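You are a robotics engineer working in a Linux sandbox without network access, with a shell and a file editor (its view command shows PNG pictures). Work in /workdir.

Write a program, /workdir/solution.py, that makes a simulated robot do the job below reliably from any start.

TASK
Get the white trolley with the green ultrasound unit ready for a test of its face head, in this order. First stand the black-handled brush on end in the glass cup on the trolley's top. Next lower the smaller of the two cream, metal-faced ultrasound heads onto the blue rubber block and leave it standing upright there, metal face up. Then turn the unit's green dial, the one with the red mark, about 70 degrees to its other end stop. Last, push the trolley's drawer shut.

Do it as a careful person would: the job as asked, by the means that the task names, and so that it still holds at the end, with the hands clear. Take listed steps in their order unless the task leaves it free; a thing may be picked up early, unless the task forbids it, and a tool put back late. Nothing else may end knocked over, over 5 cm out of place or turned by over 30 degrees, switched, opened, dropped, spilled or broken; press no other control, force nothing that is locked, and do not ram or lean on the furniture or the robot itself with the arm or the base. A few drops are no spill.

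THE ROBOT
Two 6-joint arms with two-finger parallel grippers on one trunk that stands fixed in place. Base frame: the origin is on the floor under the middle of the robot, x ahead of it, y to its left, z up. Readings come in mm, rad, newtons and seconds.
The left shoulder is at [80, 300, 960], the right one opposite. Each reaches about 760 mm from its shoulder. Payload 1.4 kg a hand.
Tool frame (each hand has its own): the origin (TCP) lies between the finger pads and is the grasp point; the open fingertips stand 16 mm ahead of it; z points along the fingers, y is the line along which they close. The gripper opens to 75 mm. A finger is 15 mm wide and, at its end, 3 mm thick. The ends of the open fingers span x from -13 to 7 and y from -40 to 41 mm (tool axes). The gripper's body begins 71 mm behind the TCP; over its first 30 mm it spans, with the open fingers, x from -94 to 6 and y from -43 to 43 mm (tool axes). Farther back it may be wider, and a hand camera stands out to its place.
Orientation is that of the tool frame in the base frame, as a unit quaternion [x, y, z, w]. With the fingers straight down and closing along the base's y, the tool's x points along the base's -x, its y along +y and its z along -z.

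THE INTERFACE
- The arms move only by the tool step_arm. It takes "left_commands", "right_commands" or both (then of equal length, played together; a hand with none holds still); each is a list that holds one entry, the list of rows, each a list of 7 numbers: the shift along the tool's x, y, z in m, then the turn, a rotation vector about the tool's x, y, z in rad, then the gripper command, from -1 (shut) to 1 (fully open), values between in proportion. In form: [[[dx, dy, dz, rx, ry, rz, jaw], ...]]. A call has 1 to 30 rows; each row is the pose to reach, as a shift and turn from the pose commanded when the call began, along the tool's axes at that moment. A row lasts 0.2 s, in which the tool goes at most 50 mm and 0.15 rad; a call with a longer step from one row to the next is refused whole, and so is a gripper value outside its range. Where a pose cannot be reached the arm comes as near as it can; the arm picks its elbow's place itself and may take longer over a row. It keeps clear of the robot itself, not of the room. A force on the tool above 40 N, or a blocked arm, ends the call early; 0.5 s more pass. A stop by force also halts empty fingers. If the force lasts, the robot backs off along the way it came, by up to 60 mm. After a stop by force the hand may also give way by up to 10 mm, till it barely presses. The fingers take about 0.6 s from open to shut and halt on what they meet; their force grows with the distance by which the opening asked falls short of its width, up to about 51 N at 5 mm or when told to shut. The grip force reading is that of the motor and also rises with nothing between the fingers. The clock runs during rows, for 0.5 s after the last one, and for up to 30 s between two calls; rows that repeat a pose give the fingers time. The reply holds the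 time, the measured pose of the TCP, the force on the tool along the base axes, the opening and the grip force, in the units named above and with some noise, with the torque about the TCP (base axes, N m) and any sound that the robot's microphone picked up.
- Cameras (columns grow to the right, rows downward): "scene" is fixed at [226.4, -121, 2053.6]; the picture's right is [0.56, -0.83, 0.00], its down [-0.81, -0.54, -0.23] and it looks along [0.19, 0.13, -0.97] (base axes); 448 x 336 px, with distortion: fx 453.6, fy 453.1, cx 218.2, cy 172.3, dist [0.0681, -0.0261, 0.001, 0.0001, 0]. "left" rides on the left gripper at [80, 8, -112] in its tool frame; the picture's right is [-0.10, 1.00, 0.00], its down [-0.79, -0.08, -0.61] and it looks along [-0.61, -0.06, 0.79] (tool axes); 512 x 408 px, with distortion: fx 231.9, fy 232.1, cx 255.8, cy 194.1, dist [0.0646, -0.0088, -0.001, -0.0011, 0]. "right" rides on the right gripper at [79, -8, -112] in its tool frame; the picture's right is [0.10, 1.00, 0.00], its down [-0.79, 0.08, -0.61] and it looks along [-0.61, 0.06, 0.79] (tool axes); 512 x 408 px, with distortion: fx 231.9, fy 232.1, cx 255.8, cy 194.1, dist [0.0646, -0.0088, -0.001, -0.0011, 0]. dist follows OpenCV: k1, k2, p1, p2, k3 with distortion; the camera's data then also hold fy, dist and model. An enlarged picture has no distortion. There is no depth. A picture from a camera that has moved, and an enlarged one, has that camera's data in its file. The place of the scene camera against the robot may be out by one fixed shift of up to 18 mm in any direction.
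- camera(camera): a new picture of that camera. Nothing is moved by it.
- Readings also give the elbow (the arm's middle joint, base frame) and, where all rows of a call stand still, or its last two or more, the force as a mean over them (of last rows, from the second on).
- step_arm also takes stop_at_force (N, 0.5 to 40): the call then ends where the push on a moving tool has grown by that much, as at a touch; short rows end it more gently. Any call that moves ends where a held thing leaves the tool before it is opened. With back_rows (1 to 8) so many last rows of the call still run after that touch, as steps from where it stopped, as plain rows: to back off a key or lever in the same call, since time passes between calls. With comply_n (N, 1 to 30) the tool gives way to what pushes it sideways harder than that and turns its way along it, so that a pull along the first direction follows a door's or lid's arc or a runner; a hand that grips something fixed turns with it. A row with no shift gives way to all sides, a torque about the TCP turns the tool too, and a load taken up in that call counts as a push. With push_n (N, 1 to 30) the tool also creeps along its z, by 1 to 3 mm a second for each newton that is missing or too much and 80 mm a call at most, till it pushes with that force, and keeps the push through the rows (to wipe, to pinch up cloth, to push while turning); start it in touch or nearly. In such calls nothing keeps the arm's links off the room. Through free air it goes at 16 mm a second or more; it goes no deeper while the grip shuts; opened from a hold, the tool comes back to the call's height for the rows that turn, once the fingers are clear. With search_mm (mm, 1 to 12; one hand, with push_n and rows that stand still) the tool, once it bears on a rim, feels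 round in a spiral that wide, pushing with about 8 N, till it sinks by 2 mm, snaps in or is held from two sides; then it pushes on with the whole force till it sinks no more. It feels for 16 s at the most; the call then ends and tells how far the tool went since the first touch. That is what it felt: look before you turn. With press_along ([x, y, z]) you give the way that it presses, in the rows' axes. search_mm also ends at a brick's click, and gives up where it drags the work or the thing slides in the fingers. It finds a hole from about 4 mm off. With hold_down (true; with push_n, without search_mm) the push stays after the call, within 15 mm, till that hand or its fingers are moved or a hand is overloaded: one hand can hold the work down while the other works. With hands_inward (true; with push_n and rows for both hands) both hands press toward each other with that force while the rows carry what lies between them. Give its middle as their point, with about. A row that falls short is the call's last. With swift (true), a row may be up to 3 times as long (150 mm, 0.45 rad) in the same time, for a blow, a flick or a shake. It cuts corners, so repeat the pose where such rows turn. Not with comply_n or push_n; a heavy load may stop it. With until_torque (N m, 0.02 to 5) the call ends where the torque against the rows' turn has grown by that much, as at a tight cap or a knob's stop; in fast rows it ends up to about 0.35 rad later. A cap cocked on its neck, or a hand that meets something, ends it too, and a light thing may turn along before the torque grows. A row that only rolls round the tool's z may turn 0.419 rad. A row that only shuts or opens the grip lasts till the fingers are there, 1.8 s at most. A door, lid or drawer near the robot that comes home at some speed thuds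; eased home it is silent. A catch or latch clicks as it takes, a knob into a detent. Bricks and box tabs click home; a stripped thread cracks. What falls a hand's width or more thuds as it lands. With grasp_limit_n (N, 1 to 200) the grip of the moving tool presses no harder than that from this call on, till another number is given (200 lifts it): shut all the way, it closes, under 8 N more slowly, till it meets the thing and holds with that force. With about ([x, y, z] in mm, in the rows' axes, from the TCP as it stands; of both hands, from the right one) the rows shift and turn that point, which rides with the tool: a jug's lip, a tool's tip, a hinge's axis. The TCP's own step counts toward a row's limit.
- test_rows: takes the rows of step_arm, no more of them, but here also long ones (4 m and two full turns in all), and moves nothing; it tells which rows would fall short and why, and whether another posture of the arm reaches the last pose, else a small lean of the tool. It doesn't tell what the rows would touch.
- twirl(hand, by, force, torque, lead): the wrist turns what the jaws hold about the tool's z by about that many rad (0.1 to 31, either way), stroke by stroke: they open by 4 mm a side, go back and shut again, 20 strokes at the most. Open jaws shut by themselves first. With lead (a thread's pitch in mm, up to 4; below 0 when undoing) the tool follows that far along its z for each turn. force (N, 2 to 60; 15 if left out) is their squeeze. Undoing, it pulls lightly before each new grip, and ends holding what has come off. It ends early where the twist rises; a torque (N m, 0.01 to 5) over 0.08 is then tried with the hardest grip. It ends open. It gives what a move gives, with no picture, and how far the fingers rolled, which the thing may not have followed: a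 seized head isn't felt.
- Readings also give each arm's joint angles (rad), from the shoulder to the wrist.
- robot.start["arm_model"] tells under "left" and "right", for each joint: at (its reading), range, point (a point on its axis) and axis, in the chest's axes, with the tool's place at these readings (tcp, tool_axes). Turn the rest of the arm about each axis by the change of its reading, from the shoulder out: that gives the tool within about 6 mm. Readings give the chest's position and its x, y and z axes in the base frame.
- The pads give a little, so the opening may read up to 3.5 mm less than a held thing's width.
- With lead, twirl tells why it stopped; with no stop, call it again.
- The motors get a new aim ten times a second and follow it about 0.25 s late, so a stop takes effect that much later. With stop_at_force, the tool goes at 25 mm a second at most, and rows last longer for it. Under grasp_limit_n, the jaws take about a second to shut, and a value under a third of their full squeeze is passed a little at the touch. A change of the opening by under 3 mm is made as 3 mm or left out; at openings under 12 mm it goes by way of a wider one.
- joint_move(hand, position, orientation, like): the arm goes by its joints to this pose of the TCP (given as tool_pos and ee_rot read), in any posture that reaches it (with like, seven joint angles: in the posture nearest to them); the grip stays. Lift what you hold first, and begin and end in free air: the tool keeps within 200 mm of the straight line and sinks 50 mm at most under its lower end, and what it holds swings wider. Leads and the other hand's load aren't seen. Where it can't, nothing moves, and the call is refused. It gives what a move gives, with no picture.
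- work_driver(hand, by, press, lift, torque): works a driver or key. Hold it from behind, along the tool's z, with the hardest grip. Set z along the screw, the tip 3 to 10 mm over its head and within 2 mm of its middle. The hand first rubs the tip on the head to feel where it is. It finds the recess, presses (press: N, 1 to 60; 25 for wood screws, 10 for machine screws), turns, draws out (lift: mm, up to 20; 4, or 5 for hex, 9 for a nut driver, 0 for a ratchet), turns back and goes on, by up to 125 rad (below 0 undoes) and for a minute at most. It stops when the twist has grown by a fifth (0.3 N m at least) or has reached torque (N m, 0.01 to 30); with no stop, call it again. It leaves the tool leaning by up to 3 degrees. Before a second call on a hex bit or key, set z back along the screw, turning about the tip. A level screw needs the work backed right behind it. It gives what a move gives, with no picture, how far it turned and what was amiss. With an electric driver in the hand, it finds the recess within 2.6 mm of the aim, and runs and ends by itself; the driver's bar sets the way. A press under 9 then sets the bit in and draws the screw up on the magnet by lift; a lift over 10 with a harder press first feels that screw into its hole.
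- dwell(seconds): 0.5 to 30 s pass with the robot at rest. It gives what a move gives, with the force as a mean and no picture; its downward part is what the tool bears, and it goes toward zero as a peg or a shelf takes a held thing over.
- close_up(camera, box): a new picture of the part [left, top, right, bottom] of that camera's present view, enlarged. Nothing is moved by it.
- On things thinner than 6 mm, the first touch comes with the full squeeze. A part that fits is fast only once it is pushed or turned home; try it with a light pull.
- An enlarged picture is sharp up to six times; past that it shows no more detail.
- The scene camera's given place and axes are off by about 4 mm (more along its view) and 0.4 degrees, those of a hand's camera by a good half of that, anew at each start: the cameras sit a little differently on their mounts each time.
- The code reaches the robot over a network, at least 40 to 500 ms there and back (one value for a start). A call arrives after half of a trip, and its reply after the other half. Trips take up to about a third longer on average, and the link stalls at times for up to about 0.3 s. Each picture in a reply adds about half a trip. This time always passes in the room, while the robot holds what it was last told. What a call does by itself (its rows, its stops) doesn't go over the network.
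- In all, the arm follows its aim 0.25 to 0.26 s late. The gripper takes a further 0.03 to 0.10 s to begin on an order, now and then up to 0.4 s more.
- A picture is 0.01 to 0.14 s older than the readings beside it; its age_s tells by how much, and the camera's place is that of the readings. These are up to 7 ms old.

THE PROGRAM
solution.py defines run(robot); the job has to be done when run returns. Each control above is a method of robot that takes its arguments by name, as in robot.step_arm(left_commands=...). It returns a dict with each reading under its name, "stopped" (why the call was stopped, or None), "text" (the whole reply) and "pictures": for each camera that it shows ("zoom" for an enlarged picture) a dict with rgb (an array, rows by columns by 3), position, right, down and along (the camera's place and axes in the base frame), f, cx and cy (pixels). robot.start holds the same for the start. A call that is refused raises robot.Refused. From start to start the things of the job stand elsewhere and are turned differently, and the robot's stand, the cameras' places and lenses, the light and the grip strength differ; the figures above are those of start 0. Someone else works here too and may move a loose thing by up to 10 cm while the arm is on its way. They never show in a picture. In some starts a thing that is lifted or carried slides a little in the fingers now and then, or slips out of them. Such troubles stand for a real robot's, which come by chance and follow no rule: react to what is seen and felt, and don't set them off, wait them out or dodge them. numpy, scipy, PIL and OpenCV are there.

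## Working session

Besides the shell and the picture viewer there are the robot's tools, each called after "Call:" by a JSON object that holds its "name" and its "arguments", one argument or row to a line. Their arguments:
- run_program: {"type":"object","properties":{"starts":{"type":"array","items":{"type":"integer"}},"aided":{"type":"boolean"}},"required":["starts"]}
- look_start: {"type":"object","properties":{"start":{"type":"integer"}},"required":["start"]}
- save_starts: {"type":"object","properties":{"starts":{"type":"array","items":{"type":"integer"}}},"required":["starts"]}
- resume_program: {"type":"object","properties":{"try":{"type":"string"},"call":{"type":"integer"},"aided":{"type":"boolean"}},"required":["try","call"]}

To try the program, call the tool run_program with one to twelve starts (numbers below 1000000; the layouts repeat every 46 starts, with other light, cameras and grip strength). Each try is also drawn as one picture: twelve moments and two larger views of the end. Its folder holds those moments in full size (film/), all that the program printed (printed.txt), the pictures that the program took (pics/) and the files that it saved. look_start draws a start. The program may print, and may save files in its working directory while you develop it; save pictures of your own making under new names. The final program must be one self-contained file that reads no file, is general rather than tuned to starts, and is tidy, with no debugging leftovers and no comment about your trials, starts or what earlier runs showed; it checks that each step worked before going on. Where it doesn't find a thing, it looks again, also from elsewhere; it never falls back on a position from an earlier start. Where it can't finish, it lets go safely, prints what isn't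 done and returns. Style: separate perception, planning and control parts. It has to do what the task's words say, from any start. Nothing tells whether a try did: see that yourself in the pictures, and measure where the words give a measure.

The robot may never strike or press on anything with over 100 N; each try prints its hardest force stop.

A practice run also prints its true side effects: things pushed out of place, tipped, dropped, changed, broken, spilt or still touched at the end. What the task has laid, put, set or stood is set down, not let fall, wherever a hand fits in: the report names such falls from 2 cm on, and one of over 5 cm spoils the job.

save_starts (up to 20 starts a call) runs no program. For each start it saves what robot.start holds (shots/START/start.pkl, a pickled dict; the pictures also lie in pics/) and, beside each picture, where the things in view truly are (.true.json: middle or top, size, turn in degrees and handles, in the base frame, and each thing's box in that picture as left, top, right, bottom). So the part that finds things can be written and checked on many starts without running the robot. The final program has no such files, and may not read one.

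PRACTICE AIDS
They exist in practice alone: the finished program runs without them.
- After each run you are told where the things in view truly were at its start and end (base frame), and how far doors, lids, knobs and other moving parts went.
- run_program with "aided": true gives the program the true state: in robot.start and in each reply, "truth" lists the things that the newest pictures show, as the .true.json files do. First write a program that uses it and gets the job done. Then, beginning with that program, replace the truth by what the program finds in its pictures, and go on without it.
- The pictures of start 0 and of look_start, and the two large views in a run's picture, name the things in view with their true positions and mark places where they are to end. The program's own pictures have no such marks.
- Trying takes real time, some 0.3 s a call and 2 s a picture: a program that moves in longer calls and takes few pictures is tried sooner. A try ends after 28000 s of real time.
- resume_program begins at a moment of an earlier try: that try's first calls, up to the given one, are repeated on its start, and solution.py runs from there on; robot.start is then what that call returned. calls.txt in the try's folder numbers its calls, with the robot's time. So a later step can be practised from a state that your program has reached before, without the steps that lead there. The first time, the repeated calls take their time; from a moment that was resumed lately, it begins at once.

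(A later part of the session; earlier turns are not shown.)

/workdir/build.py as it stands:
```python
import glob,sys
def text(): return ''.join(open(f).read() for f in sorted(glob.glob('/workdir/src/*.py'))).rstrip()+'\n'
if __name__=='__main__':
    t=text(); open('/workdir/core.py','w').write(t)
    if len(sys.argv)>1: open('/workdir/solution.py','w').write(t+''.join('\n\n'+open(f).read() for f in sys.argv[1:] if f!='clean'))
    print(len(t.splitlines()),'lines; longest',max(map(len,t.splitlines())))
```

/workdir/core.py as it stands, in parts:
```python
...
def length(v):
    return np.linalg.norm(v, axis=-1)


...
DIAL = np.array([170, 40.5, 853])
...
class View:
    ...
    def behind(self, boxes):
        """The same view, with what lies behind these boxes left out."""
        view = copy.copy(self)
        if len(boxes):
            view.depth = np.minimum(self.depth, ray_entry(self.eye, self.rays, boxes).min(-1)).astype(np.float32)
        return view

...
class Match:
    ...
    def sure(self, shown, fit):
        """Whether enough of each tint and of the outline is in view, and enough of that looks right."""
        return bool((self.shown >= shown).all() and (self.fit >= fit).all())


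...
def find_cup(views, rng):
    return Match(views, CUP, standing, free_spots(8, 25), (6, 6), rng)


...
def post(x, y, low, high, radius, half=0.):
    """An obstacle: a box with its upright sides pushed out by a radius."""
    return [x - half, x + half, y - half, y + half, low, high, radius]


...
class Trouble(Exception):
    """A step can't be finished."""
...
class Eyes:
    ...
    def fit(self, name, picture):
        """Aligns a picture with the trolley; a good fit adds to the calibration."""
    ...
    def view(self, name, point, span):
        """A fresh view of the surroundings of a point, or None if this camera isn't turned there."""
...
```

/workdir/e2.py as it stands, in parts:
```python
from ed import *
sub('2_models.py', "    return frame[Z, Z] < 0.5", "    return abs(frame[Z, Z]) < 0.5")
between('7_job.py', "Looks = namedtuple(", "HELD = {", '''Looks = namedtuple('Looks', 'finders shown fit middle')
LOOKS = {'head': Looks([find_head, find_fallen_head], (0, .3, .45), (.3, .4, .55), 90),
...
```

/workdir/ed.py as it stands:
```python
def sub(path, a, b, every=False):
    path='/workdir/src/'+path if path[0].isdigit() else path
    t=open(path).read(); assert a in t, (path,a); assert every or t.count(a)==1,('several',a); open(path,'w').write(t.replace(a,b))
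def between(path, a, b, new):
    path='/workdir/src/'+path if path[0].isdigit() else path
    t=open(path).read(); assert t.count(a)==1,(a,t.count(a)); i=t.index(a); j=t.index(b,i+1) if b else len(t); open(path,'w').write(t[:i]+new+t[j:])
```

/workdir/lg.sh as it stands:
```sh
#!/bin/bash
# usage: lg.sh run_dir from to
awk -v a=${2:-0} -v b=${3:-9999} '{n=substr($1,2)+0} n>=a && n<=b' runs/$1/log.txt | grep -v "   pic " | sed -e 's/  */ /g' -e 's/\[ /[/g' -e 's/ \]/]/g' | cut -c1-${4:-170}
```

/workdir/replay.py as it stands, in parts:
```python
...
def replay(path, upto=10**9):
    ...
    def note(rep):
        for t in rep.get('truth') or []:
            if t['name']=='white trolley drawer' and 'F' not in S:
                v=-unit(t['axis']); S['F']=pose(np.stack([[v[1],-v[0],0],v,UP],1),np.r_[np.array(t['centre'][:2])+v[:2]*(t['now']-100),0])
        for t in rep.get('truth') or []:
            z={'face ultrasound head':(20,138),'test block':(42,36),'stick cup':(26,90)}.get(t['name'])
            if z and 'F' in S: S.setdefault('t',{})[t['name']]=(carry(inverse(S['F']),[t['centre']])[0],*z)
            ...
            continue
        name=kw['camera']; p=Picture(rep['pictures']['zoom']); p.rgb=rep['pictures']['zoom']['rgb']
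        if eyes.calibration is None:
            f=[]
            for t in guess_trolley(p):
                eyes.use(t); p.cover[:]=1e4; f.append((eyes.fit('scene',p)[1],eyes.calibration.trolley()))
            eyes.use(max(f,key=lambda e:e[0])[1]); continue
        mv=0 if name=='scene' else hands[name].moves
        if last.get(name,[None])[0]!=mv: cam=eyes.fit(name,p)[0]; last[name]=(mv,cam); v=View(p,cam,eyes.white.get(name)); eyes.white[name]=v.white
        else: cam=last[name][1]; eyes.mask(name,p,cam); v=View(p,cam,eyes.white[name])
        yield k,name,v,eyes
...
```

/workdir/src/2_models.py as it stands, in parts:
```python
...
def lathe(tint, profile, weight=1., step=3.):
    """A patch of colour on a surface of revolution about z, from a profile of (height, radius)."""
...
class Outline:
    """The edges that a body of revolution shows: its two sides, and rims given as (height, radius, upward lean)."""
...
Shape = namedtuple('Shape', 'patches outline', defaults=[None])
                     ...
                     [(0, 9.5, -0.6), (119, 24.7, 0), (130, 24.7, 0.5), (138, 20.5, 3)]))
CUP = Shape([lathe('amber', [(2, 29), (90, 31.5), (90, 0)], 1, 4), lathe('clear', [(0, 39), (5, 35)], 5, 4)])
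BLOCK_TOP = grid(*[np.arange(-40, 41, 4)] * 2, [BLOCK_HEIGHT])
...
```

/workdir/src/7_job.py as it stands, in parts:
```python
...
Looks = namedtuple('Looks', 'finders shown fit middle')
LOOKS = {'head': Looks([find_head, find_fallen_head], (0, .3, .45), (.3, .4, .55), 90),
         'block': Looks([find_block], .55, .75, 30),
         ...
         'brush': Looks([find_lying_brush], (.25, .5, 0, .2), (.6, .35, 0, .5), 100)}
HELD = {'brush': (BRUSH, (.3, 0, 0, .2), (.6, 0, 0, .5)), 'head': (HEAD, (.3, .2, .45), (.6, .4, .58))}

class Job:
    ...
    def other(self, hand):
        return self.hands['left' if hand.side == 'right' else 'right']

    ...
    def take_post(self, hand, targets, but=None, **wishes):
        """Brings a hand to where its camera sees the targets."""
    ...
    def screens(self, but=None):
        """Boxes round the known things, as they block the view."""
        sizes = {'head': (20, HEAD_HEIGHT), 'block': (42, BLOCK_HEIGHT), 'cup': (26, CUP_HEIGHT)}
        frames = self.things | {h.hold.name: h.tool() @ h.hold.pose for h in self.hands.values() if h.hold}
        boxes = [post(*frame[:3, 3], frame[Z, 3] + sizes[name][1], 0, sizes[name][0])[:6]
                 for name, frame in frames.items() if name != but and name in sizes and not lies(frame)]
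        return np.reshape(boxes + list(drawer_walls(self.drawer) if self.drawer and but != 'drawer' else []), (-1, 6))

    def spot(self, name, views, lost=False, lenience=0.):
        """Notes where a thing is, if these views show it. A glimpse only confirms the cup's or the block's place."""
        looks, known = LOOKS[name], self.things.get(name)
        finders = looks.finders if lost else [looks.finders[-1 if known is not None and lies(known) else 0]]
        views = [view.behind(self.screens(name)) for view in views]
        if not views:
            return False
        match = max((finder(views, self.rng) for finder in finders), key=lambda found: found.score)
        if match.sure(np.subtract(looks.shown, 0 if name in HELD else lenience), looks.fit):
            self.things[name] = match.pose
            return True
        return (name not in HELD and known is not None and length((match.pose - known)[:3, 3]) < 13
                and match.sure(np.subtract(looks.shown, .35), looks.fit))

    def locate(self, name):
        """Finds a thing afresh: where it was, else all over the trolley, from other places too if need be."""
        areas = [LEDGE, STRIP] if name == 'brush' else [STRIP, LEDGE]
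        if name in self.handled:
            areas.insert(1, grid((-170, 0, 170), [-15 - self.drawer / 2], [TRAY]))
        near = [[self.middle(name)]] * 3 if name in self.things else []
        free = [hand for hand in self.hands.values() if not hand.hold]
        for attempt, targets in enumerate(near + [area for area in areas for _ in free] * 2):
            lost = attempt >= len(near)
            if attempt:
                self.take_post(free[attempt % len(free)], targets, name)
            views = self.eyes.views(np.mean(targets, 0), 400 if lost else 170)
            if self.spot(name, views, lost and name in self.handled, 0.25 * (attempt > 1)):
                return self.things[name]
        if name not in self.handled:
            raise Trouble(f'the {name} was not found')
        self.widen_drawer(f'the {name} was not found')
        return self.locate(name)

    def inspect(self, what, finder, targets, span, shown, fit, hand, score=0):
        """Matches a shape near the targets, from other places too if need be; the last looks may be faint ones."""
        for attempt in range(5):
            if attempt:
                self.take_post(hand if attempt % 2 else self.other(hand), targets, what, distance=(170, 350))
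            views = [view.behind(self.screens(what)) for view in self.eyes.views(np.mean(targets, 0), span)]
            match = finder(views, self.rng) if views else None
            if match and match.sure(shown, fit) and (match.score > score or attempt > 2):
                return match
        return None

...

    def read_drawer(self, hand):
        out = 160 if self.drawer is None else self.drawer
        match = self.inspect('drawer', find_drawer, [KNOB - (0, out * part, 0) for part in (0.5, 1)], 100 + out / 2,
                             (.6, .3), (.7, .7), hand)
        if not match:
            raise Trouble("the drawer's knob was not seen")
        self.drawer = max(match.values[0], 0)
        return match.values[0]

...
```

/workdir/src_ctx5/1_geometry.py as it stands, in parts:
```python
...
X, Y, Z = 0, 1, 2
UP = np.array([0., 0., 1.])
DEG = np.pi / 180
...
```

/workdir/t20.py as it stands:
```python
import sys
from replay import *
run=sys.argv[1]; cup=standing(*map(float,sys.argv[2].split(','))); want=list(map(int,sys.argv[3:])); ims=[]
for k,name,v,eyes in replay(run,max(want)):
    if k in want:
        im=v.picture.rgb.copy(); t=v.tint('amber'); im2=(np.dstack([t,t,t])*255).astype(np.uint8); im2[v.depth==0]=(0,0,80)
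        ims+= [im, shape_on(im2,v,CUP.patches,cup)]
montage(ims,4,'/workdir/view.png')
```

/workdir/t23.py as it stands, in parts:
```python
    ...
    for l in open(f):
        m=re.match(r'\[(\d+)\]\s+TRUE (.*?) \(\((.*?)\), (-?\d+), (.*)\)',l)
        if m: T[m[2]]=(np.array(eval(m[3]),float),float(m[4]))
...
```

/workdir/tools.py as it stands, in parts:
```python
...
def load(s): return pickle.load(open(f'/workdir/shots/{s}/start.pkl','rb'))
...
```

```bash
cd /workdir && ./lg.sh 018_start58 28 112 150 | grep -v "align\|plan_view\|settle\|grip (" | cut -c1-140; echo =====; ./lg.sh 018_start52 64 92 150 | grep -v "plan_view\|settle"| cut -c1-140;  echo =====; ./lg.sh 018_start54 40 54 150 | grep -v "plan_view\|settle"| cut -c1-140
```

```text
[30] find_lying_brush Match(v[26.76, 36.06, -0.03] z770 s[99 99 99 80] f[87 81 99 77] e1465) 2.3s
[32] travel right at [30.4 15.6 853.6] miss [0.3 1.1 1.6] [0.2 -0.3 -0.2] w28.3 F[-6. -0.5 0.] dq [-0.1 -0.2 -0.1 -0.3 -0.2 0.2] 6.2s
[33] find_lying_brush Match(v[28.2, 35.89, -0.02] z770 s[74 99 3 59] f[98 96 99 81] e3779) 
[34] line right at [27.6 25.9 803.9] miss [0.2 0.4 2.5] [0.3 -0.1 -0.3] w28.3 F[-4.5 -0.3 0.1] 3.8s
[35] find_lying_brush Match(v[28.1, 36.17, -0.01] z770 s[71 99 99 57] f[92 93 0 80] e3698) 
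[36] line right at [26.9 31.1 787.3] miss [1.1 1.4 5.4] [0.5 -0.2 0.1] w28.3 F[-6.4 -1.8 1.5] 3.5s
[37] TRUE mask brush ((-11, 38, 770), 0, 0)
[38] TRUE mask brush ((-12, 39, 770), 0, 0)
[38] line right at [26.9 32.6 784.1] miss [1.1 2.9 13.2] [0.9 -0.1 -0.1] w15.3 F[2.4 -0.5 5.8] 2.6s
[39] TRUE mask brush ((-12, 42, 772), -1, 27)
[40] REPLY stopped in row 11 (right hand): the held thing left the tool; the commanded pose is now the measured one None []
[40] TRUE mask brush ((-1, 4, 770), -17, 180)
[40] PRINT Setback: the right arm was stopped: stopped in row 11 (right hand): the held thing left the tool; the commanded pose is now the m
[44] find_standing_brush Match(v[2.06, 1.37, -0.45, 0.34] z774 s[99 99 99 67] f[21 38 4 46] e155) 
[46] travel right at [86. -414. 1039.] miss [-0.3 -0.3 -0.4] [0.1 -0. 0.1] w28.1 F[3. 0.6 2.1] dq [0.1 0.1 0.2 -0.1 -0.1 0.2] 8.4s
[47] travel left at [-292.5 145.8 996.9] miss [1.4 2.4 -2.4] [0.2 0.3 0.1] w75.0 F[1.4 0.6 0.9] dq [-0.1 0.7 -0.1 0.5 0.2 -0.2] 3.7s
[51] find_standing_brush Match(v[-14.31, 24.29, -0.44, -0.39] z774 s[99 99 99 26] f[10 0 0 53] e139) 2.7s
[52] travel left at [-511. 175.7 1039.9] miss [1.3 2.9 0.5] [0.7 0.2 -0.1] w75.0 F[-0.3 -1.1 -1.4] dq [-0.3 -0.1 0.1 -0.6 -0.5 -0.1] 6.8s
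[53] travel right at [-226.8 66.2 1053.7] miss [0.8 -1.6 -0.9] [-0.2 0.3 0.1] w28.1 F[0.5 0.4 1.7] dq [-0.2 -0.4 0.7 -0.2 -0.4 -0.] 10.2s
[57] find_standing_brush Match(v[-39.76, 2.54, 0.23, -0.27] z774 s[99 99 99 23] f[24 0 56 53] e187) 2.6s
[58] travel right at [85.9 -410.3 1039.] miss [-0.8 0.7 -0.4] [-0.2 -0.2 0.2] w28.1 F[2.7 -0.1 1.] dq [-0.4 0.3 0.4 -0.2 0.3 0.1] 12.9s
[59] travel left at [-279.2 193.6 965.8] miss [-0.5 2.4 -2.6] [0.4 0.4 -0.] w75.0 F[1. 0.8 1.2] dq [-0.1 0.4 -0.1 0.2 -0.5 0.4] 4.8s
[63] find_standing_brush Match(v[-16.43, -8.14, -0.54, 0.24] z774 s[95 74 62 43] f[8 0 0 42] e-11) 4.2s
[64] travel left at [-512. 176.4 1040.6] miss [1.1 3.3 1.2] [0.7 0.4 -0.1] w75.0 F[-0.3 -1.5 -3.9] dq [-0.4 -0.3 0.5 -0.4 0.6 0.1] 8.4s
[65] travel right at [-199.3 8.1 972.] miss [0.3 -0.6 -1.] [-0.1 0.2 0.] w28.1 F[0.6 -1.3 2.4] dq [-0.1 -0. 0.2 0.1 0.2 -0.2] 6.9s
[69] find_standing_brush Match(v[-45.65, 1.71, 0.41, -0.34] z774 s[99 99 99 41] f[13 48 13 51] e362) 5.1s
[71] find_lying_brush Match(v[-167.21, 299.68, 5.75] z770 s[99 99 28 66] f[11 55 25 68] e651) 3.0s
[72] travel right at [112.1 -111.5 1004.1] miss [-0.1 0.1 0.5] [0.2 -0.3 0.2] w28.1 F[-7.3 1. -3.5] dq [-0. -0.4 -0.5 -0.4 -0. -0.1] 10.0s
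[75] find_lying_brush Match(v[36.94, -7.64, 5.99] z770 s[99 99 99 80] f[96 85 98 83] e2521) 
[77] travel right at [48.4 -15.1 855.7] miss [0.5 0.2 3.4] [0.3 -0. -0.2] w28.1 F[-6.6 -0.6 -0.1] dq [-0.1 -0.5 -0.2 -0. -0.1 0.1] 5.8s
[78] find_lying_brush Match(v[37.61, -8.38, 5.99] z770 s[85 99 99 67] f[95 96 99 78] e3463) 
[79] line right at [41. -12.8 798.9] miss [0.4 -1.5 -2.2] [-0.3 0.3 -0.2] w28.1 F[-10.9 -1.4 1.5] 3.4s
[80] find_lying_brush Match(v[37.37, -8.38, 5.99] z770 s[75 99 99 61] f[95 98 16 79] e3503) 
[81] line right at [37.4 -10.4 780.8] miss [-0.1 -0.8 -0.6] [-0.1 -0.1 -0.1] w28.1 F[0.3 -0.2 2.] 3.0s
[83] line right at [37.7 -10. 780.5] miss [0.1 -0.4 10.1] [0.2 0.2 -0.1] w14.8 F[1.7 -1.1 4.8] 2.2s
[84] TRUE mask brush ((-1, 3, 771), -17, 179)
[85] TRUE mask brush ((9, -2, 839), -16, 179)
[85] line right at [48. -15.6 850.6] miss [-0.4 0.3 -1.6] [-0.2 0. 0.1] w9.5 F[-1. 2.1 -2.1] 6.0s
[85] pinch_brush bd0 Plan(c0.5 clr18 p[37.1 -8.9 783.4] z[-30.3 17.8 -93.6]) 32.5s
[86] TRUE mask brush ((-165, -35, 990), 55, 125)
[87] TRUE mask brush ((-234, 204, 975), 38, 95)
[87] travel right at [-232.2 194.8 1015.4] miss [-1.6 -1. 1.7] [-0.3 -0.1 0.2] w9.3 F[-4.4 -7.2 -1.4] dq [-0.1 0.2 0.9 -1. 0.1 0.1] 27.4s
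[89] find_held Match(v[0.85, -0.05, -1.0, 0.01] z886 s[62 0 0 22] f[94 0 0 81] e710) 
[89] find_cup Match(v[-239.05, 200.9] z765 s[44 33] f[83 99] e420) 
[90] TRUE mask brush ((-235, 202, 863), 34, 94)
[90] line right at [-233.8 193. 904.1] miss [0.8 -1.6 0.1] [-0.3 -0.3 0.] w9.3 F[-0.8 -1.7 1.4] 12.9s
[91] TRUE mask brush ((-235, 219, 849), 78, 118)
[91] TRUE stick cup ((-240, 202, 810), -90, 0)
[95] find_standing_brush Match(v[-4.65, -23.44, 0.11, 0.49] z774 s[76 99 99 59] f[44 90 99 75] e4356) 2.5s
[97] find_head Match(v[-192.62, 11.25] z765 s[95 77 72] f[98 78 66] e1438) 
[97] plan_head Move(c0.0 left Plan(c0.0 clr21 p[-196.3 9.1 879.1] z[49.7 28.7 -81.9]) Plan(c0.0 clr23 p[-277.1 82.7 976.6] z[55.4 14.8 -81.9
[98] travel right at [88.4 -408.3 1041.8] miss [1.2 1.2 2.4] [0.4 -0.8 0.3] w28.4 F[1.3 0.3 0.6] dq [-0.1 0.4 0.2 -0.3 -0. 0.1] 13.3s
[100] travel left at [-238.9 -12.2 945.3] miss [-0.3 3.1 -3.5] [0.5 0.4 0.2] w70.0 F[1.9 0. 1.5] dq [-0.3 0.4 0.3 0.5 0.4 -0.4] 4.0s
[101] find_head Match(v[-190.09, 10.94] z765 s[99 99 121] f[99 97 61] e2677) 
[103] line left at [-215.1 -2. 911.2] miss [-0.5 1.2 -2.3] [-0.1 0.4 -0.4] w70.0 F[-0.1 0.1 -1.9] 4.5s
[104] find_head Match(v[-190.45, 11.2] z765 s[99 99 117] f[99 96 61] e2849) 
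[106] line left at [-194.1 10.3 877.8] miss [0. 1.2 -1.4] [-0.1 0.3 0.1] w70.0 F[2.7 -0.8 -2.1] 5.3s
[107] TRUE face ultrasound head ((-192, 12, 834), -90, 1)
[108] TRUE face ultrasound head ((-198, 11, 889), -90, 1)
[108] line left at [-200. 10.3 934.4] miss [-5. -0.6 -7.7] [-0.2 1.3 0.] w48.6 F[-0.3 -0.9 -3.9] 5.2s
[109] find_held Match(v[0.94, -0.98, 0.41, 0.02] z819 s[96 74 71] f[99 93 63] e2713) 
[110] TRUE face ultrasound head ((-206, 11, 891), -90, 1)
[111] TRUE face ultrasound head ((-202, 10, 895), -90, 1)
[111] line left at [-205.9 8.1 940.6] miss [-1.6 -0.6 -2.3] [0.2 0.3 -0.] w48.6 F[-1.1 0.8 -3.3] 9.1s
[112] TRUE face ultrasound head ((-233, 95, 897), -105, 1)
[112] line left at [-236.1 94.2 941.5] miss [-0.7 -0.6 -1.4] [0.3 0.5 -0.1] w48.6 F[-4. 0.4 -2.5] 7.1s
=====
[64] align n19 f0.48 [0.1 0.1 0.1] [-1.3 -0.2 0.3]
[64] align n29 f0.71 [-0.4 0.2 0.3] [-0.7 0.8 -3.6]
[65] find_held Match(v[1.53, 0.55, 8.52, -0.23] z878 s[84 13 42 46] f[93 99 36 85] e4355) 
[65] find_cup Match(v[-238.39, 200.95] z765 s[75 85] f[62 99] e329) 
[67] find_cup Match(v[-237.54, 200.58] z765 s[75 82] f[62 99] e341) 
[68] travel left at [-354.3 154.2 951.2] miss [0. -0.3 -0.1] [-0.1 -0.1 -0.] w75.0 F[2.8 2.7 1.9] dq [-0. 0. 0.1 0.1 0.1 0.1] 7.7s
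[69] align n26 f0.49 [0.1 0.1 0.1] [-1.1 0.9 0.]
[70] find_cup Match(v[-208.0, 217.94] z765 s[92 47] f[65 99] e783) 
[71] travel left at [-401.4 79.3 1034.3] miss [-0.2 0.4 1.6] [0.2 -0.2 -0.1] w75.0 F[-1. 1.3 -2.7] dq [-0.2 0.1 0.2 0.1 -0.2 0.3] 6.2s
[72] align n65 f0.59 [0.1 0.1 0.1] [-0.4 0.2 -0.5]
[74] find_cup Match(v[-238.06, 200.98] z765 s[82 85] f[70 98] e728) 
[75] travel left at [-514.3 167.5 1038.4] miss [-0.6 -0.9 -1.] [-0.2 -0.1 -0.] w75.0 F[-1.4 -2.5 -2.] dq [0.1 -0.1 -0.3 -0. -0.2 0.1] 6.4s
[76] TRUE mask brush ((-247, 205, 968), 152, 88)
[76] travel right at [-250. 185.5 996.5] miss [-0. -0.2 -5.2] [-0.4 0. -0.3] w8.1 F[2. 1.5 -1.2] dq [0. -0.3 -0.4 -0.2 0.2 -0.3] 4.1s
[77] align n7 f0.57 [0. 0. 0.] [-0. 0.1 -0.]
[77] align n7 f0.57 [0. 0. 0.] [-0. 0.1 -0.1]
[79] align n3 f0.08 [0. 0. 0.] [-0.2 -0. -0.1]
[79] align n32 f0.80 [-0.2 0.1 0.2] [-0.9 0.6 -2.2]
[80] find_held Match(v[-0.34, 0.35, 0.2, -0.01] z878 s[91 48 55 44] f[93 81 76 84] e4459) 2.8s
[80] find_cup Match(v[-238.54, 200.18] z765 s[96 91] f[74 91] e593) 
[81] TRUE mask brush ((-243, 202, 866), 151, 87)
[81] line right at [-246.8 181.3 893.] miss [-0.8 -0.9 1.5] [-0.2 -0. 0.3] w8.1 F[-1.3 0. 1.3] 15.1s
[82] TRUE mask brush ((-248, 197, 856), 179, 90)
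[82] grip (28.0,) right at [-247.1 180.9 891.3] w28.3 F[-1.4 -0.5 1.8] 3.1s
[83] TRUE mask brush ((-260, 200, 848), 185, 90)
[85] align n24 f0.62 [-0. -0. 0.] [-0.2 0. -0.]
[85] align n33 f0.92 [-0.1 0.2 0.2] [1.2 0.5 -1.9]
[86] find_standing_brush Match(v[17.87, 3.27, -0.49, -0.04] z774 s[99 99 99 73] f[38 76 94 67] e3447) 2.3s
[88] find_head Match(v[-192.09, 12.01] z765 s[99 99 101] f[98 58 64] e1249) 
[88] plan_head Move(c0.0 left Plan(c0.0 clr21 p[-195.8 9.9 879.1] z[49.7 28.7 -81.9]) Plan(c0.0 clr22 p[-276.5 82.3 976.6] z[55.4 14.8 -81.9
[89] travel right at [86.5 -414.7 1038.1] miss [-1.1 -0.5 -1.3] [-0.2 0.3 0.3] w28.3 F[1.4 0.7 1.4] dq [-0.1 0.1 0.3 0. -0.1 0.2] 12.4s
[90] grip (70.0,) left at [-514.9 166.5 1038.9] w70.0 F[-2.3 -0.6 -2.] 2.3s
[91] travel left at [-238.1 -14.4 946.6] miss [-0.1 0.1 -2.2] [0.1 0.2 -0.2] w70.0 F[-0.1 0.5 1.7] dq [0. 0.2 0.3 0.3 0. -0.2] 4.4s
[92] align n70 f0.72 [-0.1 0. 0.] [-1.8 0.3 -1.4]
[92] find_head Match(v[-187.11, 11.14] z765 s[99 99 121] f[99 96 60] e2689) 
=====
[40] TRUE mask brush ((50, -5, 837), 0, 20)
[40] line right at [90.5 -6.7 849.] miss [-1.9 -0.6 -3.5] [-0.5 0.2 -0.] w8.4 F[-3.3 1.1 -1.4] 6.4s
[40] pinch_brush bd0 Plan(c2.4 clr15 p[85. 5.4 783.8] z[-17.4 33.7 -92.5]) 38.9s
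[41] TRUE mask brush ((-124, -10, 1045), 46, 48)
[42] TRUE mask brush ((-211, 218, 965), 63, 76)
[42] travel right at [-210.6 214.9 1011.7] miss [-0.6 -1.9 0.9] [-0.5 0.2 0.1] w8.4 F[-4.8 -6.5 -1.9] dq [0. -0.3 0.1 -0.9 -0.2 -0.2] 29.3s
[44] TRUE mask brush ((-210, 217, 965), 63, 76)
[44] find_held Match(v[0.0, -0.0, -0.01, -0.0] z886 s[0 0 0 0] f[0 0 0 0] e-0) 2.1s
[44] find_cup Match(v[-231.06, 203.74] z765 s[68 67] f[79 80] e144) 
[45] TRUE mask brush ((-231, 218, 957), 92, 75)
[45] travel right at [-234.1 216.7 1002.7] miss [-0.5 -1.2 -8.1] [-1. 0. 0.2] w8.4 F[4.2 7.3 0.5] dq [0. -0.4 0.4 -0.2 0.3 -0.1] 14.0s
[47] find_held Match(v[0.01, -0.0, -0.0, 0.0] z877 s[0 0 0 0] f[77 0 0 0] e0) 3.3s
[47] find_cup Match(v[-230.61, 202.28] z765 s[66 62] f[77 81] e131) 
[48] TRUE mask brush ((-227, 207, 855), 93, 76)
[48] line right at [-232.5 205. 901.2] miss [0.7 -1.1 0.3] [-0.1 -0.2 -0.2] w8.4 F[0.3 -0.8 2.1] 13.1s
[49] TRUE mask brush ((-220, 223, 850), 85, 65)
[49] grip (28.0,) right at [-232.4 205. 901.3] w28.3 F[-0.5 -1.3 1.6] 2.8s
[52] align n13 f0.83 [0. 0. 0.] [-0.4 -0.1 0.1]
[52] align n14 f0.84 [-0. -0. 0.1] [-0.4 0.1 -0.]
[53] find_standing_brush Match(v[7.37, -7.93, 0.05, 0.42] z774 s[81 99 99 60] f[41 87 92 72] e3157) 4.2s
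```

```bash
cd /workdir && grep "pic " runs/018_start52/log.txt | awk '{n=substr($1,2)+0} n>=64&&n<=74' ; grep "TRUE stick" runs/018_start52/log.txt runs/018_start54/log.txt; python t20.py runs/018_start52 -240,201 64 65 69 70 72 73
```

```text
[64]    pic 26 right [0, 0, 512, 408]
[65]    pic 27 scene [131, 30, 314, 168]
[66]    pic 28 left [116, 130, 328, 299]
[67]    pic 29 scene [147, 53, 298, 166]
[69]    pic 30 left [0, 0, 512, 408]
[70]    pic 31 scene [147, 53, 298, 166]
[72]    pic 32 left [0, 0, 512, 408]
[73]    pic 33 left [120, 0, 393, 218]
[74]    pic 34 scene [147, 53, 298, 166]
runs/018_start52/log.txt:[0]       TRUE stick cup ((-240, 201, 810), -90, 0)
runs/018_start54/log.txt:[0]       TRUE stick cup ((-218, 204, 810), -38, 0)
```

View /workdir/view.png

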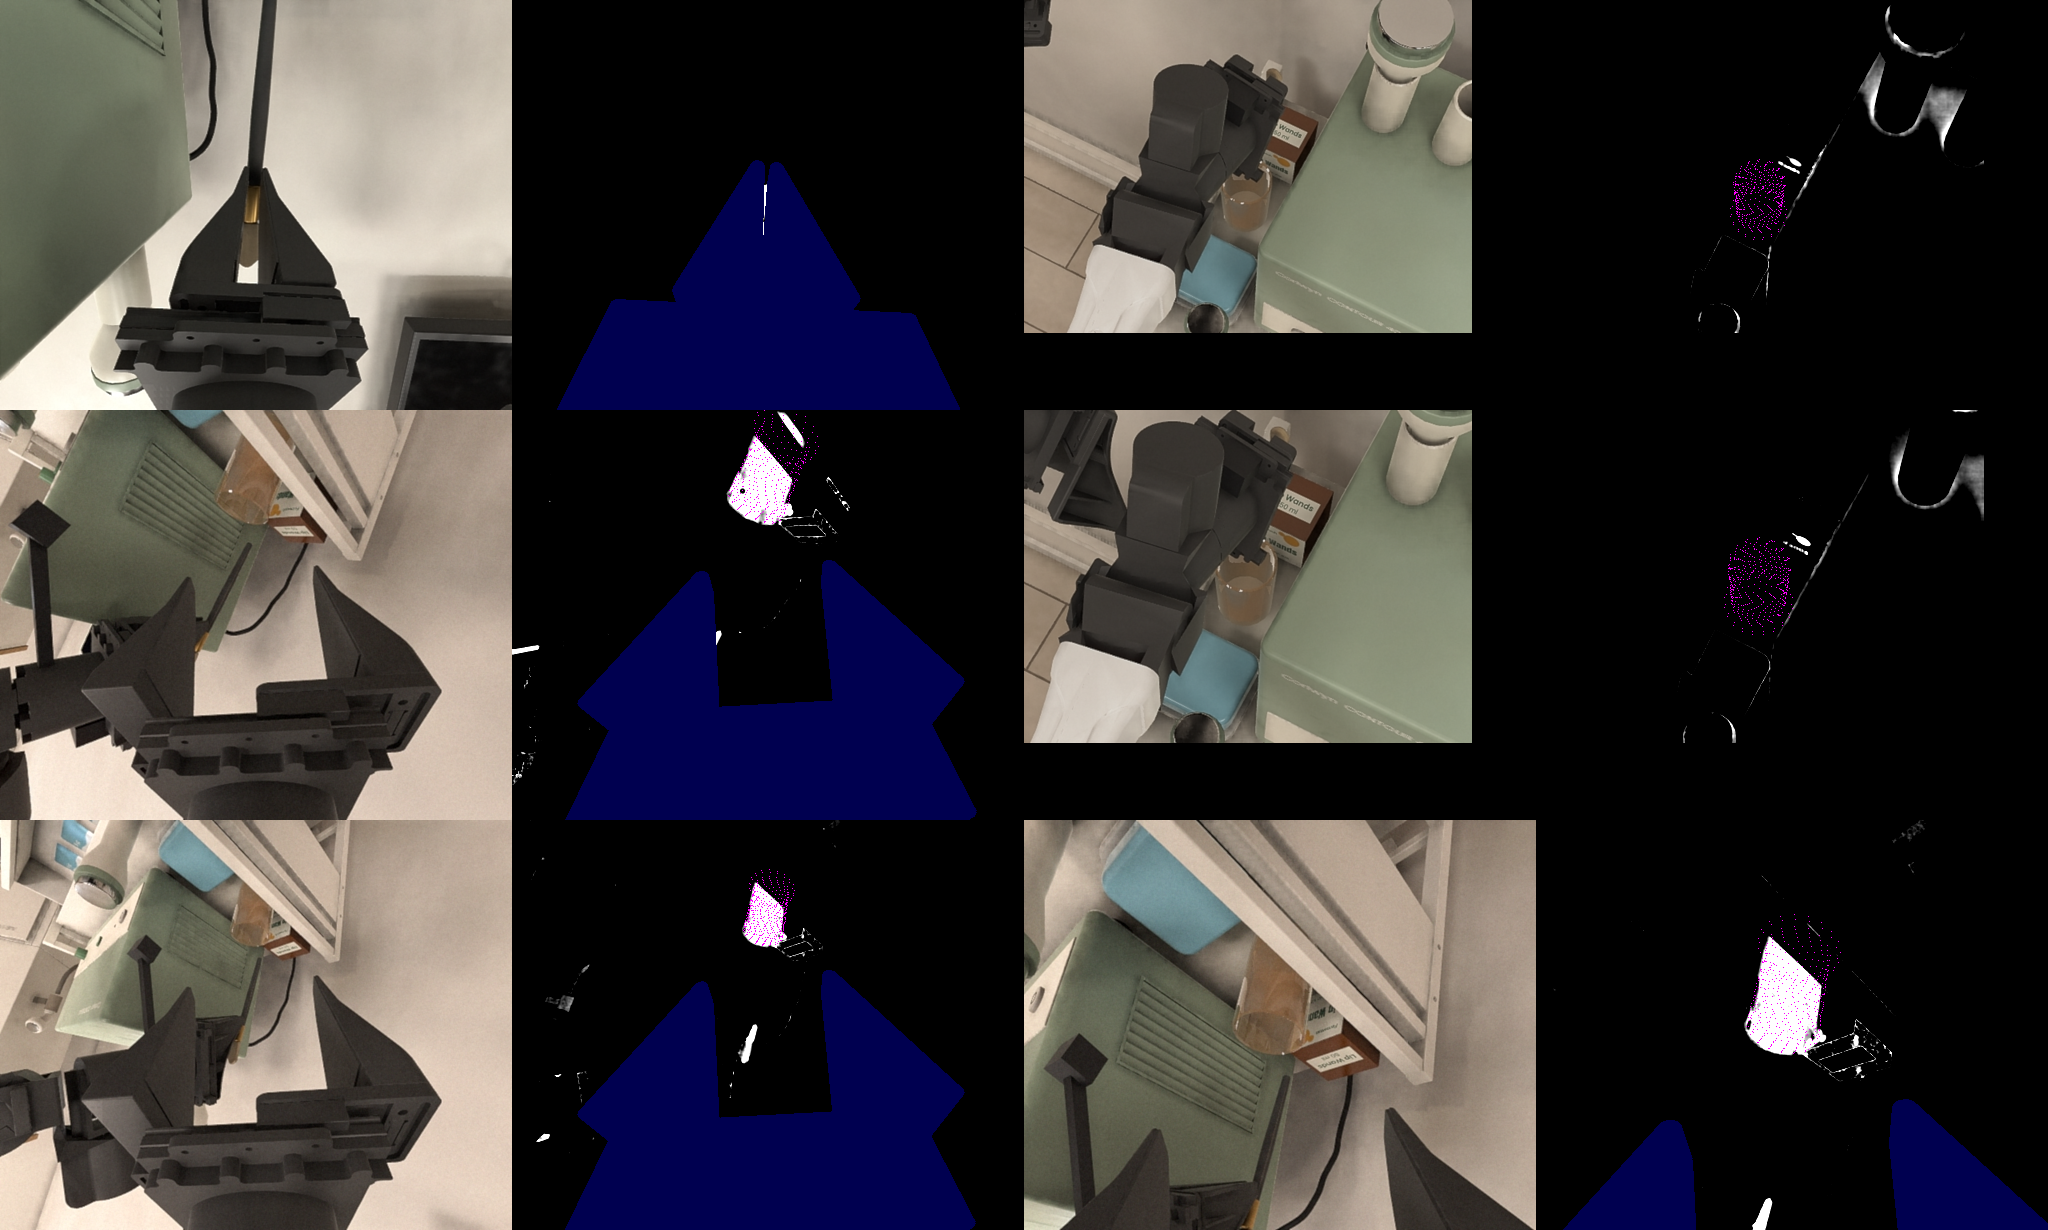

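```bash
cd /workdir && cat > t24.py <<'E'
"""Collects the view groups of recorded finder calls: python t24.py finder runs... -> tmp/finder.pkl"""
import sys,re,pickle,os
from replay import *
finder,thing=sys.argv[1:3]; out=[]
for run in sys.argv[3:]:
    T={}; calls={}; cam={}
    for l in open(run+'/log.txt'):
        k=int(re.match(r'\[(\d+)\]',l)[1]) if l[0]=='[' else None
        m=re.match(r'\[(\d+)\]\s+TRUE (.*?) \(\((.*?)\), (-?\d+), (.*)\)',l)
        if m: T[m[2]]=np.array(eval(m[3]),float)
        m=re.match(r'\[(\d+)\]\s+pic \d+ (\w+)',l)
        if m: cam[k]=m[2]
        if k and k<400 and ' %s '%finder in l: calls[k]=dict(T)
    groups={}
    for i,k in enumerate(calls):
        g={}; j=k
        while j in cam and (j==k or j not in calls): g.setdefault(cam[j],j); j-=1
        groups[k]=list(g.values()) if i else [j for j in cam if 4<j<=k]
    V={k:v for k,n,v,e in replay(run,max(calls)) if any(k in g for g in groups.values())}
    for k,g in groups.items():
        t=calls[k]; boxes=[post(*t[n][:2],t[n][2]-h/2,t[n][2]+h/2,0,r)[:6] for n,(r,h) in {'face ultrasound head':(20,138),'test block':(42,36),'stick cup':(26,90)}.items() if n in t and thing not in n]
        vs=[V[j].behind(np.array(boxes)) for j in g if j in V]
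        for v in vs: v.picture.rgb=None
        pickle.dump((run[5:],k,[p for n,p in t.items() if thing in n][0],vs),open('tmp/%s_%s_%03d.pkl'%(finder,run[5:],k),'wb'))
E
sed -i "s/        if last.get(name,\[None\])\[0\]!=mv: cam=eyes.fit(name,p)\[0\]/        if last.get(name,[None])[0]!=mv: cam=eyes.fit(name,p)[0]/" replay.py
(python t24.py find_cup cup runs/014_start42 runs/015_start2 runs/016_start3 runs/017_start19 runs/017_start24 runs/018_start47 &
python t24.py find_cup cup runs/018_start5[2468] runs/018_start6? runs/014_start16; wait); ls tmp | grep find_cup | wc -l; du -sh tmp
cat > t25.py <<'E'
import sys,glob,pickle
from core import *
np.set_printoptions(precision=0,suppress=True,linewidth=200)
for f in sorted(glob.glob('tmp/find_cup_*.pkl')):
    run,k,p,vs=pickle.load(open(f,'rb'))
    for v in vs: v.tints={}
    m=find_cup(vs,np.random.default_rng(0)); print(run,k,len(vs),'err %.0f'%length(m.values-p[:2]),m.shown*100,m.fit*100,round(m.score))
E
python t25.py > a.txt; cat a.txt | paste - - | column -t
```

```text
53
1.6G	tmpbash: column: command not found
```

```bash
cd /workdir && df -h . | tail -1; python - <<'E'
from ed import *
sub('2_models.py',"""CUP = Shape([lathe('amber', [(2, 29), (90, 31.5), (90, 0)], 1, 4), lathe('clear', [(0, 39), (5, 35)], 5, 4)])""",
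"""CUP = Shape([lathe('amber', [(2, 29), (90, 31.5), (90, 0)], 1, 4), lathe('clear', [(0, 39), (5, 35)], 5, 4)],
            Outline([(0, 29), (90, 31.5)], [(0, 29, 0), (90, 31.5, 9)]))""")
E
python build.py; python t25.py > b.txt; paste -d'|' a.txt <(cut -d' ' -f4- b.txt) | sed -e 's/\. */ /g' -e 's/  */ /g' -e 's/ \]/]/g' -e 's/_start/_/'
```

```text
/dev/vda        252G  5.5G   76G   7% /
2011 lines; longest 120
014_16 20 6 err 1 [100 86] [90 99] 5647|err 3 [100 86 98] [89 98 68] 10619
014_16 42 2 err 21 [27 7] [85 97] 58|err 3 [32 30 43] [79 99 70] 211
014_42 21 6 err 1 [100 100] [92 99] 5495|err 1 [100 100 102] [92 99 66] 10436
014_42 47 3 err 14 [57 77] [ 78 100] 527|err 12 [60 76 45] [ 75 100 59] 1060
014_42 49 2 err 13 [58 79] [ 77 100] 526|err 12 [60 77 45] [ 75 100 58] 1046
014_42 53 2 err 14 [71 79] [ 73 100] 635|err 14 [70 81 85] [ 72 100 60] 1740
014_42 59 3 err 8 [100 89] [75 85] 534|err 9 [100 100 88] [73 89 55] 1127
015_2 21 6 err 3 [100 51] [91 99] 5071|err 5 [100 53 96] [91 95 65] 9903
015_2 98 2 err 28 [0 0] [0 0] 0|err 38 [ 9 29 19] [ 0 100 65] 53
015_2 100 2 err 32 [0 0] [0 0] 0|err 37 [ 9 27 21] [ 0 100 67] 74
015_2 103 2 err 16 [78 0] [85 0] 1085|err 10 [67 69 86] [ 88 100 65] 2401
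015_2 108 2 err 13 [0 0] [0 0] 0|err 43 [17 25 30] [ 0 100 62] 62
015_2 110 2 err 21 [0 2] [ 0 100] 0|err 37 [ 1 32 6] [ 0 100 76] 59
015_2 114 2 err 4 [90 24] [ 91 100] 1233|err 5 [90 23 86] [91 99 64] 2327
015_2 119 2 err 15 [0 2] [ 0 100] 0|err 370 [ 4 0 17] [ 0 0 52] 52
015_2 121 2 err 15 [0 0] [0 0] 0|err 37 [10 29 12] [ 0 100 68] 37
015_2 124 2 err 5 [90 25] [85 99] 1146|err 9 [88 21 84] [86 99 67] 2459
016_3 20 6 err 3 [100 100] [92 99] 5088|err 3 [100 100 106] [92 99 68] 9678
016_3 84 2 err 34 [0 7] [ 0 100] 0|err 87 [90 88 90] [ 22 100 61] 129
016_3 86 2 err 34 [0 5] [ 0 100] 0|err 363 [ 3 32 10] [ 0 100 66] 58
016_3 90 2 err 3 [85 27] [ 92 100] 1339|err 3 [85 25 83] [ 92 100 68] 2662
017_19 20 6 err 2 [100 75] [92 98] 5160|err 3 [100 82 101] [91 98 68] 10470
017_19 113 2 err 2 [100 46] [ 71 100] 157|err 1 [100 57 96] [ 72 100 67] 411
017_19 116 2 err 2 [100 53] [ 81 100] 238|err 1 [100 56 96] [80 98 63] 536
017_24 20 6 err 2 [100 79] [89 99] 4411|err 1 [100 77 90] [89 99 68] 8948
017_24 51 2 err 5 [67 3] [ 86 100] 239|err 3 [71 5 81] [ 80 100 71] 614
017_24 54 2 err 3 [70 4] [89 97] 283|err 2 [69 3 80] [88 91 69] 617
017_24 57 3 err 5 [70 5] [ 86 100] 284|err 3 [70 5 81] [ 86 100 72] 698
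017_24 61 3 err 10 [95 11] [ 91 100] 2222|err 7 [93 10 87] [ 90 100 69] 4343
017_24 67 2 err 4 [69 5] [ 87 100] 275|err 4 [67 3 79] [ 77 100 67] 601
017_24 71 3 err 1 [70 3] [ 89 100] 306|err 2 [69 3 80] [ 88 100 68] 722
018_47 21 6 err 2 [100 69] [90 98] 4138|err 1 [100 58 97] [89 99 67] 8070
018_47 58 2 err 4 [70 44] [82 96] 691|err 5 [72 44 50] [81 94 63] 1307
018_52 21 6 err 1 [100 75] [91 99] 4200|err 1 [100 75 100] [90 99 65] 8093
018_52 65 3 err 2 [76 80] [64 99] 358|err 1 [75 82 54] [ 63 100 60] 1039
018_52 67 2 err 2 [75 81] [64 99] 369|err 1 [74 84 57] [64 99 59] 1041
018_52 70 2 err 4 [74 76] [ 70 100] 806|err 5 [75 74 79] [ 69 100 61] 2317
018_52 74 2 err 1 [82 83] [72 99] 759|err 1 [82 82 82] [73 99 60] 1978
018_52 80 3 err 1 [96 99] [74 93] 597|err 2 [ 96 100 78] [74 93 61] 1380
018_54 20 6 err 1 [100 88] [ 90 100] 3978|err 1 [100 88 99] [90 99 67] 8312
018_54 44 2 err 13 [67 68] [81 81] 145|err 3 [81 76 53] [75 82 66] 406
018_54 47 2 err 12 [67 63] [78 82] 133|err 3 [82 73 57] [71 85 69] 434
018_56 20 6 err 4 [100 64] [90 99] 4203|err 1 [100 67 97] [89 97 66] 7993
018_56 63 2 err 4 [94 59] [83 90] 838|err 5 [94 58 69] [83 89 61] 1585
018_56 66 2 err 4 [94 58] [85 89] 875|err 4 [95 58 71] [85 89 61] 1627
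018_58 20 6 err 1 [100 81] [91 99] 4180|err 0 [100 77 98] [90 99 66] 8034
018_58 89 2 err 2 [44 29] [87 99] 435|err 2 [44 26 40] [86 99 65] 887
018_60 21 6 err 0 [100 60] [92 99] 4536|err 1 [100 58 91] [92 99 66] 8523
018_60 49 3 err 1 [100 100] [85 86] 530|err 1 [100 100 86] [85 86 68] 1069
018_64 20 6 err 6 [100 48] [91 99] 2413|err 3 [99 42 96] [90 99 68] 4593
018_64 67 2 err 7 [88 38] [80 90] 457|err 4 [89 42 74] [77 91 58] 1043
018_66 20 6 err 2 [100 73] [ 91 100] 4648|err 2 [100 76 97] [91 99 67] 9423
018_66 49 3 err 5 [52 80] [75 92] 486|err 6 [52 80 44] [74 92 66] 1619
```

```bash
cd /workdir && rm tmp/find_cup_*.pkl && python - <<'E'
from ed import *
between('7_job.py',"LOOKS = {","HELD = {","""LOOKS = {'head': Looks([find_head, find_fallen_head], (.3, .3, .45), (.78, .45, .53), 90),
         'block': Looks([find_block], .55, .75, 30),
         'cup': Looks([find_cup], (.75, .4, .7), (.72, 0, .58), 60),
         'brush': Looks([find_lying_brush], (.25, .5, 0, .2), (.6, .35, 0, .5), 100)}
""")
between('7_job.py',"        return (name not in HELD and known is not None","    def locate","""        return (name not in HELD and known is not None and length((match.pose - known)[:3, 3]) < 16
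                and match.shown[0] > .25 and match.fit[0] > .55)

""")
sub('7_job.py',"0.25 * (attempt > 1))","min(0.1 * attempt, 0.4))")
between('7_job.py',"    def inspect(self","    def read_drawer","""    def inspect(self, what, finder, targets, span, shown, fit, hand):
        \"\"\"Matches a shape near the targets, from other places too if need be.\"\"\"
        for attempt in range(7):
            if attempt:
                self.take_post(hand if attempt % 2 else self.other(hand), targets, what, distance=(170, 350),
                               along=FRONT if what == 'dial' else None)
            views = [view.behind(self.screens(what)) for view in self.eyes.views(np.mean(targets, 0), span)]
            match = finder(views, self.rng) if views else None
            if match and match.sure(shown, np.multiply(fit, 1 if attempt < 5 else 0.9)):
                return match
        return None

    def read_dial(self, hand):
        \"\"\"How far clockwise from upright the red mark points.\"\"\"
        match = self.inspect('dial', find_dial, [DIAL], 40, (.5, .9), (.7, .85), hand)
        if not match:
            raise Trouble("the dial's mark was not seen")
        return match.values[2]

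""")
sub('1_geometry.py',"UP = np.array([0., 0., 1.])","UP, FRONT = np.array([0., 0., 1.]), np.array([0., -1., 0.])")
E
grep -n "DIAL_SWEEP\|dial_start" src/*; python - <<'E'
import re,glob
for f in sorted(glob.glob('/workdir/runs/0*/log.txt')):
    if int(f[14:17])<14: continue
    for l in open(f):
        if 'find_standing' in l or 'find_fallen' in l: print(f[14:-8],l.strip()[:130].replace('Match',''))
E
```

```text
src/2_models.py:114:DIAL_RADIUS, DIAL_SWEEP = 11., 70 * DEG
src/7_job.py:22:        self.bristles_down, self.dial_start = False, None
src/7_job.py:428:        self.dial_start = self.dial_start or angle
src/7_job.py:429:        way = -np.sign(self.dial_start)
src/7_job.py:430:        goal = self.dial_start + way * DIAL_SWEEP
014_start16 [47] find_standing_brush (v[20.82, -24.35, -0.59, 0.68] z888 s[99 99 99 78] f[94 68 18 74] e4352)
014_start42 [65] find_standing_brush (v[5.09, 1.07, -0.2, 0.03] z774 s[99 99 99 66] f[43 80 72 71] e3920) 2.4s
014_start7 [53] find_standing_brush (v[-8.77, -13.07, 0.28, 0.4] z774 s[99 99 99 67] f[42 90 99 73] e4617) 2.7s
015_start0 [53] find_standing_brush (v[19.65, -12.45, 0.04, -0.08] z774 s[99 99 99 27] f[31  0 65 56] e135)
015_start0 [58] find_standing_brush (v[-8.42, 4.55, -0.64, -0.64] z774 s[99 99 99 54] f[19  0 57 48] e86) 2.3s
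015_start0 [64] find_standing_brush (v[7.18, 50.35, 0.25, -0.35] z774 s[99 99 99 24] f[19 76  6 64] e450) 2.3s
015_start0 [70] find_standing_brush (v[9.59, -56.99, -0.38, 0.43] z774 s[99 99 99 53] f[18  0 18 52] e138) 2.3s
015_start0 [136] find_standing_brush (v[-4.5, -20.88, 0.08, 0.46] z774 s[87 99 99 54] f[40 87 99 75] e3052) 2.7s
015_start2 [49] find_standing_brush (v[8.71, 0.93, -0.11, -0.43] z774 s[99 99 99  9] f[ 0  0 40 67] e43)
015_start2 [55] find_standing_brush (v[6.22, 83.21, -0.52, -0.68] z774 s[99 99 99 51] f[17 31 26 52] e374) 2.3s
015_start2 [61] find_standing_brush (v[24.59, 28.12, 0.02, -0.23] z774 s[99 99 99 37] f[16 34  4 64] e532) 2.3s
015_start2 [67] find_standing_brush (v[-22.87, 20.05, -0.1, 0.11] z774 s[99 99 99 57] f[34 12  5 46] e91) 2.3s
015_start2 [132] find_standing_brush (v[-3.41, -20.66, -0.0, 0.5] z774 s[80 99 99 56] f[44 91 98 77] e3325)
016_start3 [101] find_standing_brush (v[0.26, 4.52, 0.02, 0.36] z774 s[89 99 99 69] f[67 80 86 72] e3439) 2.5s
016_start3 [149] find_fallen_head (v[-84.15, 38.36, 6.18] z780 s[ 99  99 122] f[98 77 66] e2416) 5.4s
017_start19 [121] find_standing_brush (v[19.44, -11.99, -0.33, 0.28] z933 s[99 99 99 78] f[92 59 25 74] e3378)
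018_start47 [64] find_standing_brush (v[0.06, -18.55, 0.0, 0.48] z774 s[99 99 99 68] f[38 78 87 70] e4247) 5.4s
018_start52 [86] find_standing_brush (v[17.87, 3.27, -0.49, -0.04] z774 s[99 99 99 73] f[38 76 94 67] e3447) 2.3s
018_start54 [53] find_standing_brush (v[7.37, -7.93, 0.05, 0.42] z774 s[81 99 99 60] f[41 87 92 72] e3157) 4.2s
018_start56 [72] find_standing_brush (v[4.5, -8.88, 0.05, 0.44] z774 s[99 99 99 68] f[41 72 88 69] e3658) 2.6s
018_start58 [44] find_standing_brush (v[2.06, 1.37, -0.45, 0.34] z774 s[99 99 99 67] f[21 38  4 46] e155)
018_start58 [51] find_standing_brush (v[-14.31, 24.29, -0.44, -0.39] z774 s[99 99 99 26] f[10  0  0 53] e139) 2.7s
018_start58 [57] find_standing_brush (v[-39.76, 2.54, 0.23, -0.27] z774 s[99 99 99 23] f[24  0 56 53] e187) 2.6s
018_start58 [63] find_standing_brush (v[-16.43, -8.14, -0.54, 0.24] z774 s[95 74 62 43] f[ 8  0  0 42] e-11) 4.2s
018_start58 [69] find_standing_brush (v[-45.65, 1.71, 0.41, -0.34] z774 s[99 99 99 41] f[13 48 13 51] e362) 5.1s
018_start58 [95] find_standing_brush (v[-4.65, -23.44, 0.11, 0.49] z774 s[76 99 99 59] f[44 90 99 75] e4356) 2.5s
018_start60 [55] find_standing_brush (v[-2.15, -7.75, 0.1, 0.34] z774 s[99 99 99 54] f[81 88 84 76] e2135) 2.6s
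018_start64 [73] find_standing_brush (v[5.28, -9.1, -0.19, 0.32] z774 s[99 99 99 63] f[46 82 94 71] e3905) 2.6s
018_start66 [55] find_standing_brush (v[17.55, -12.96, -0.43, 0.23] z774 s[99 99 99 59] f[76 73 96 66] e1680) 6.2s
```

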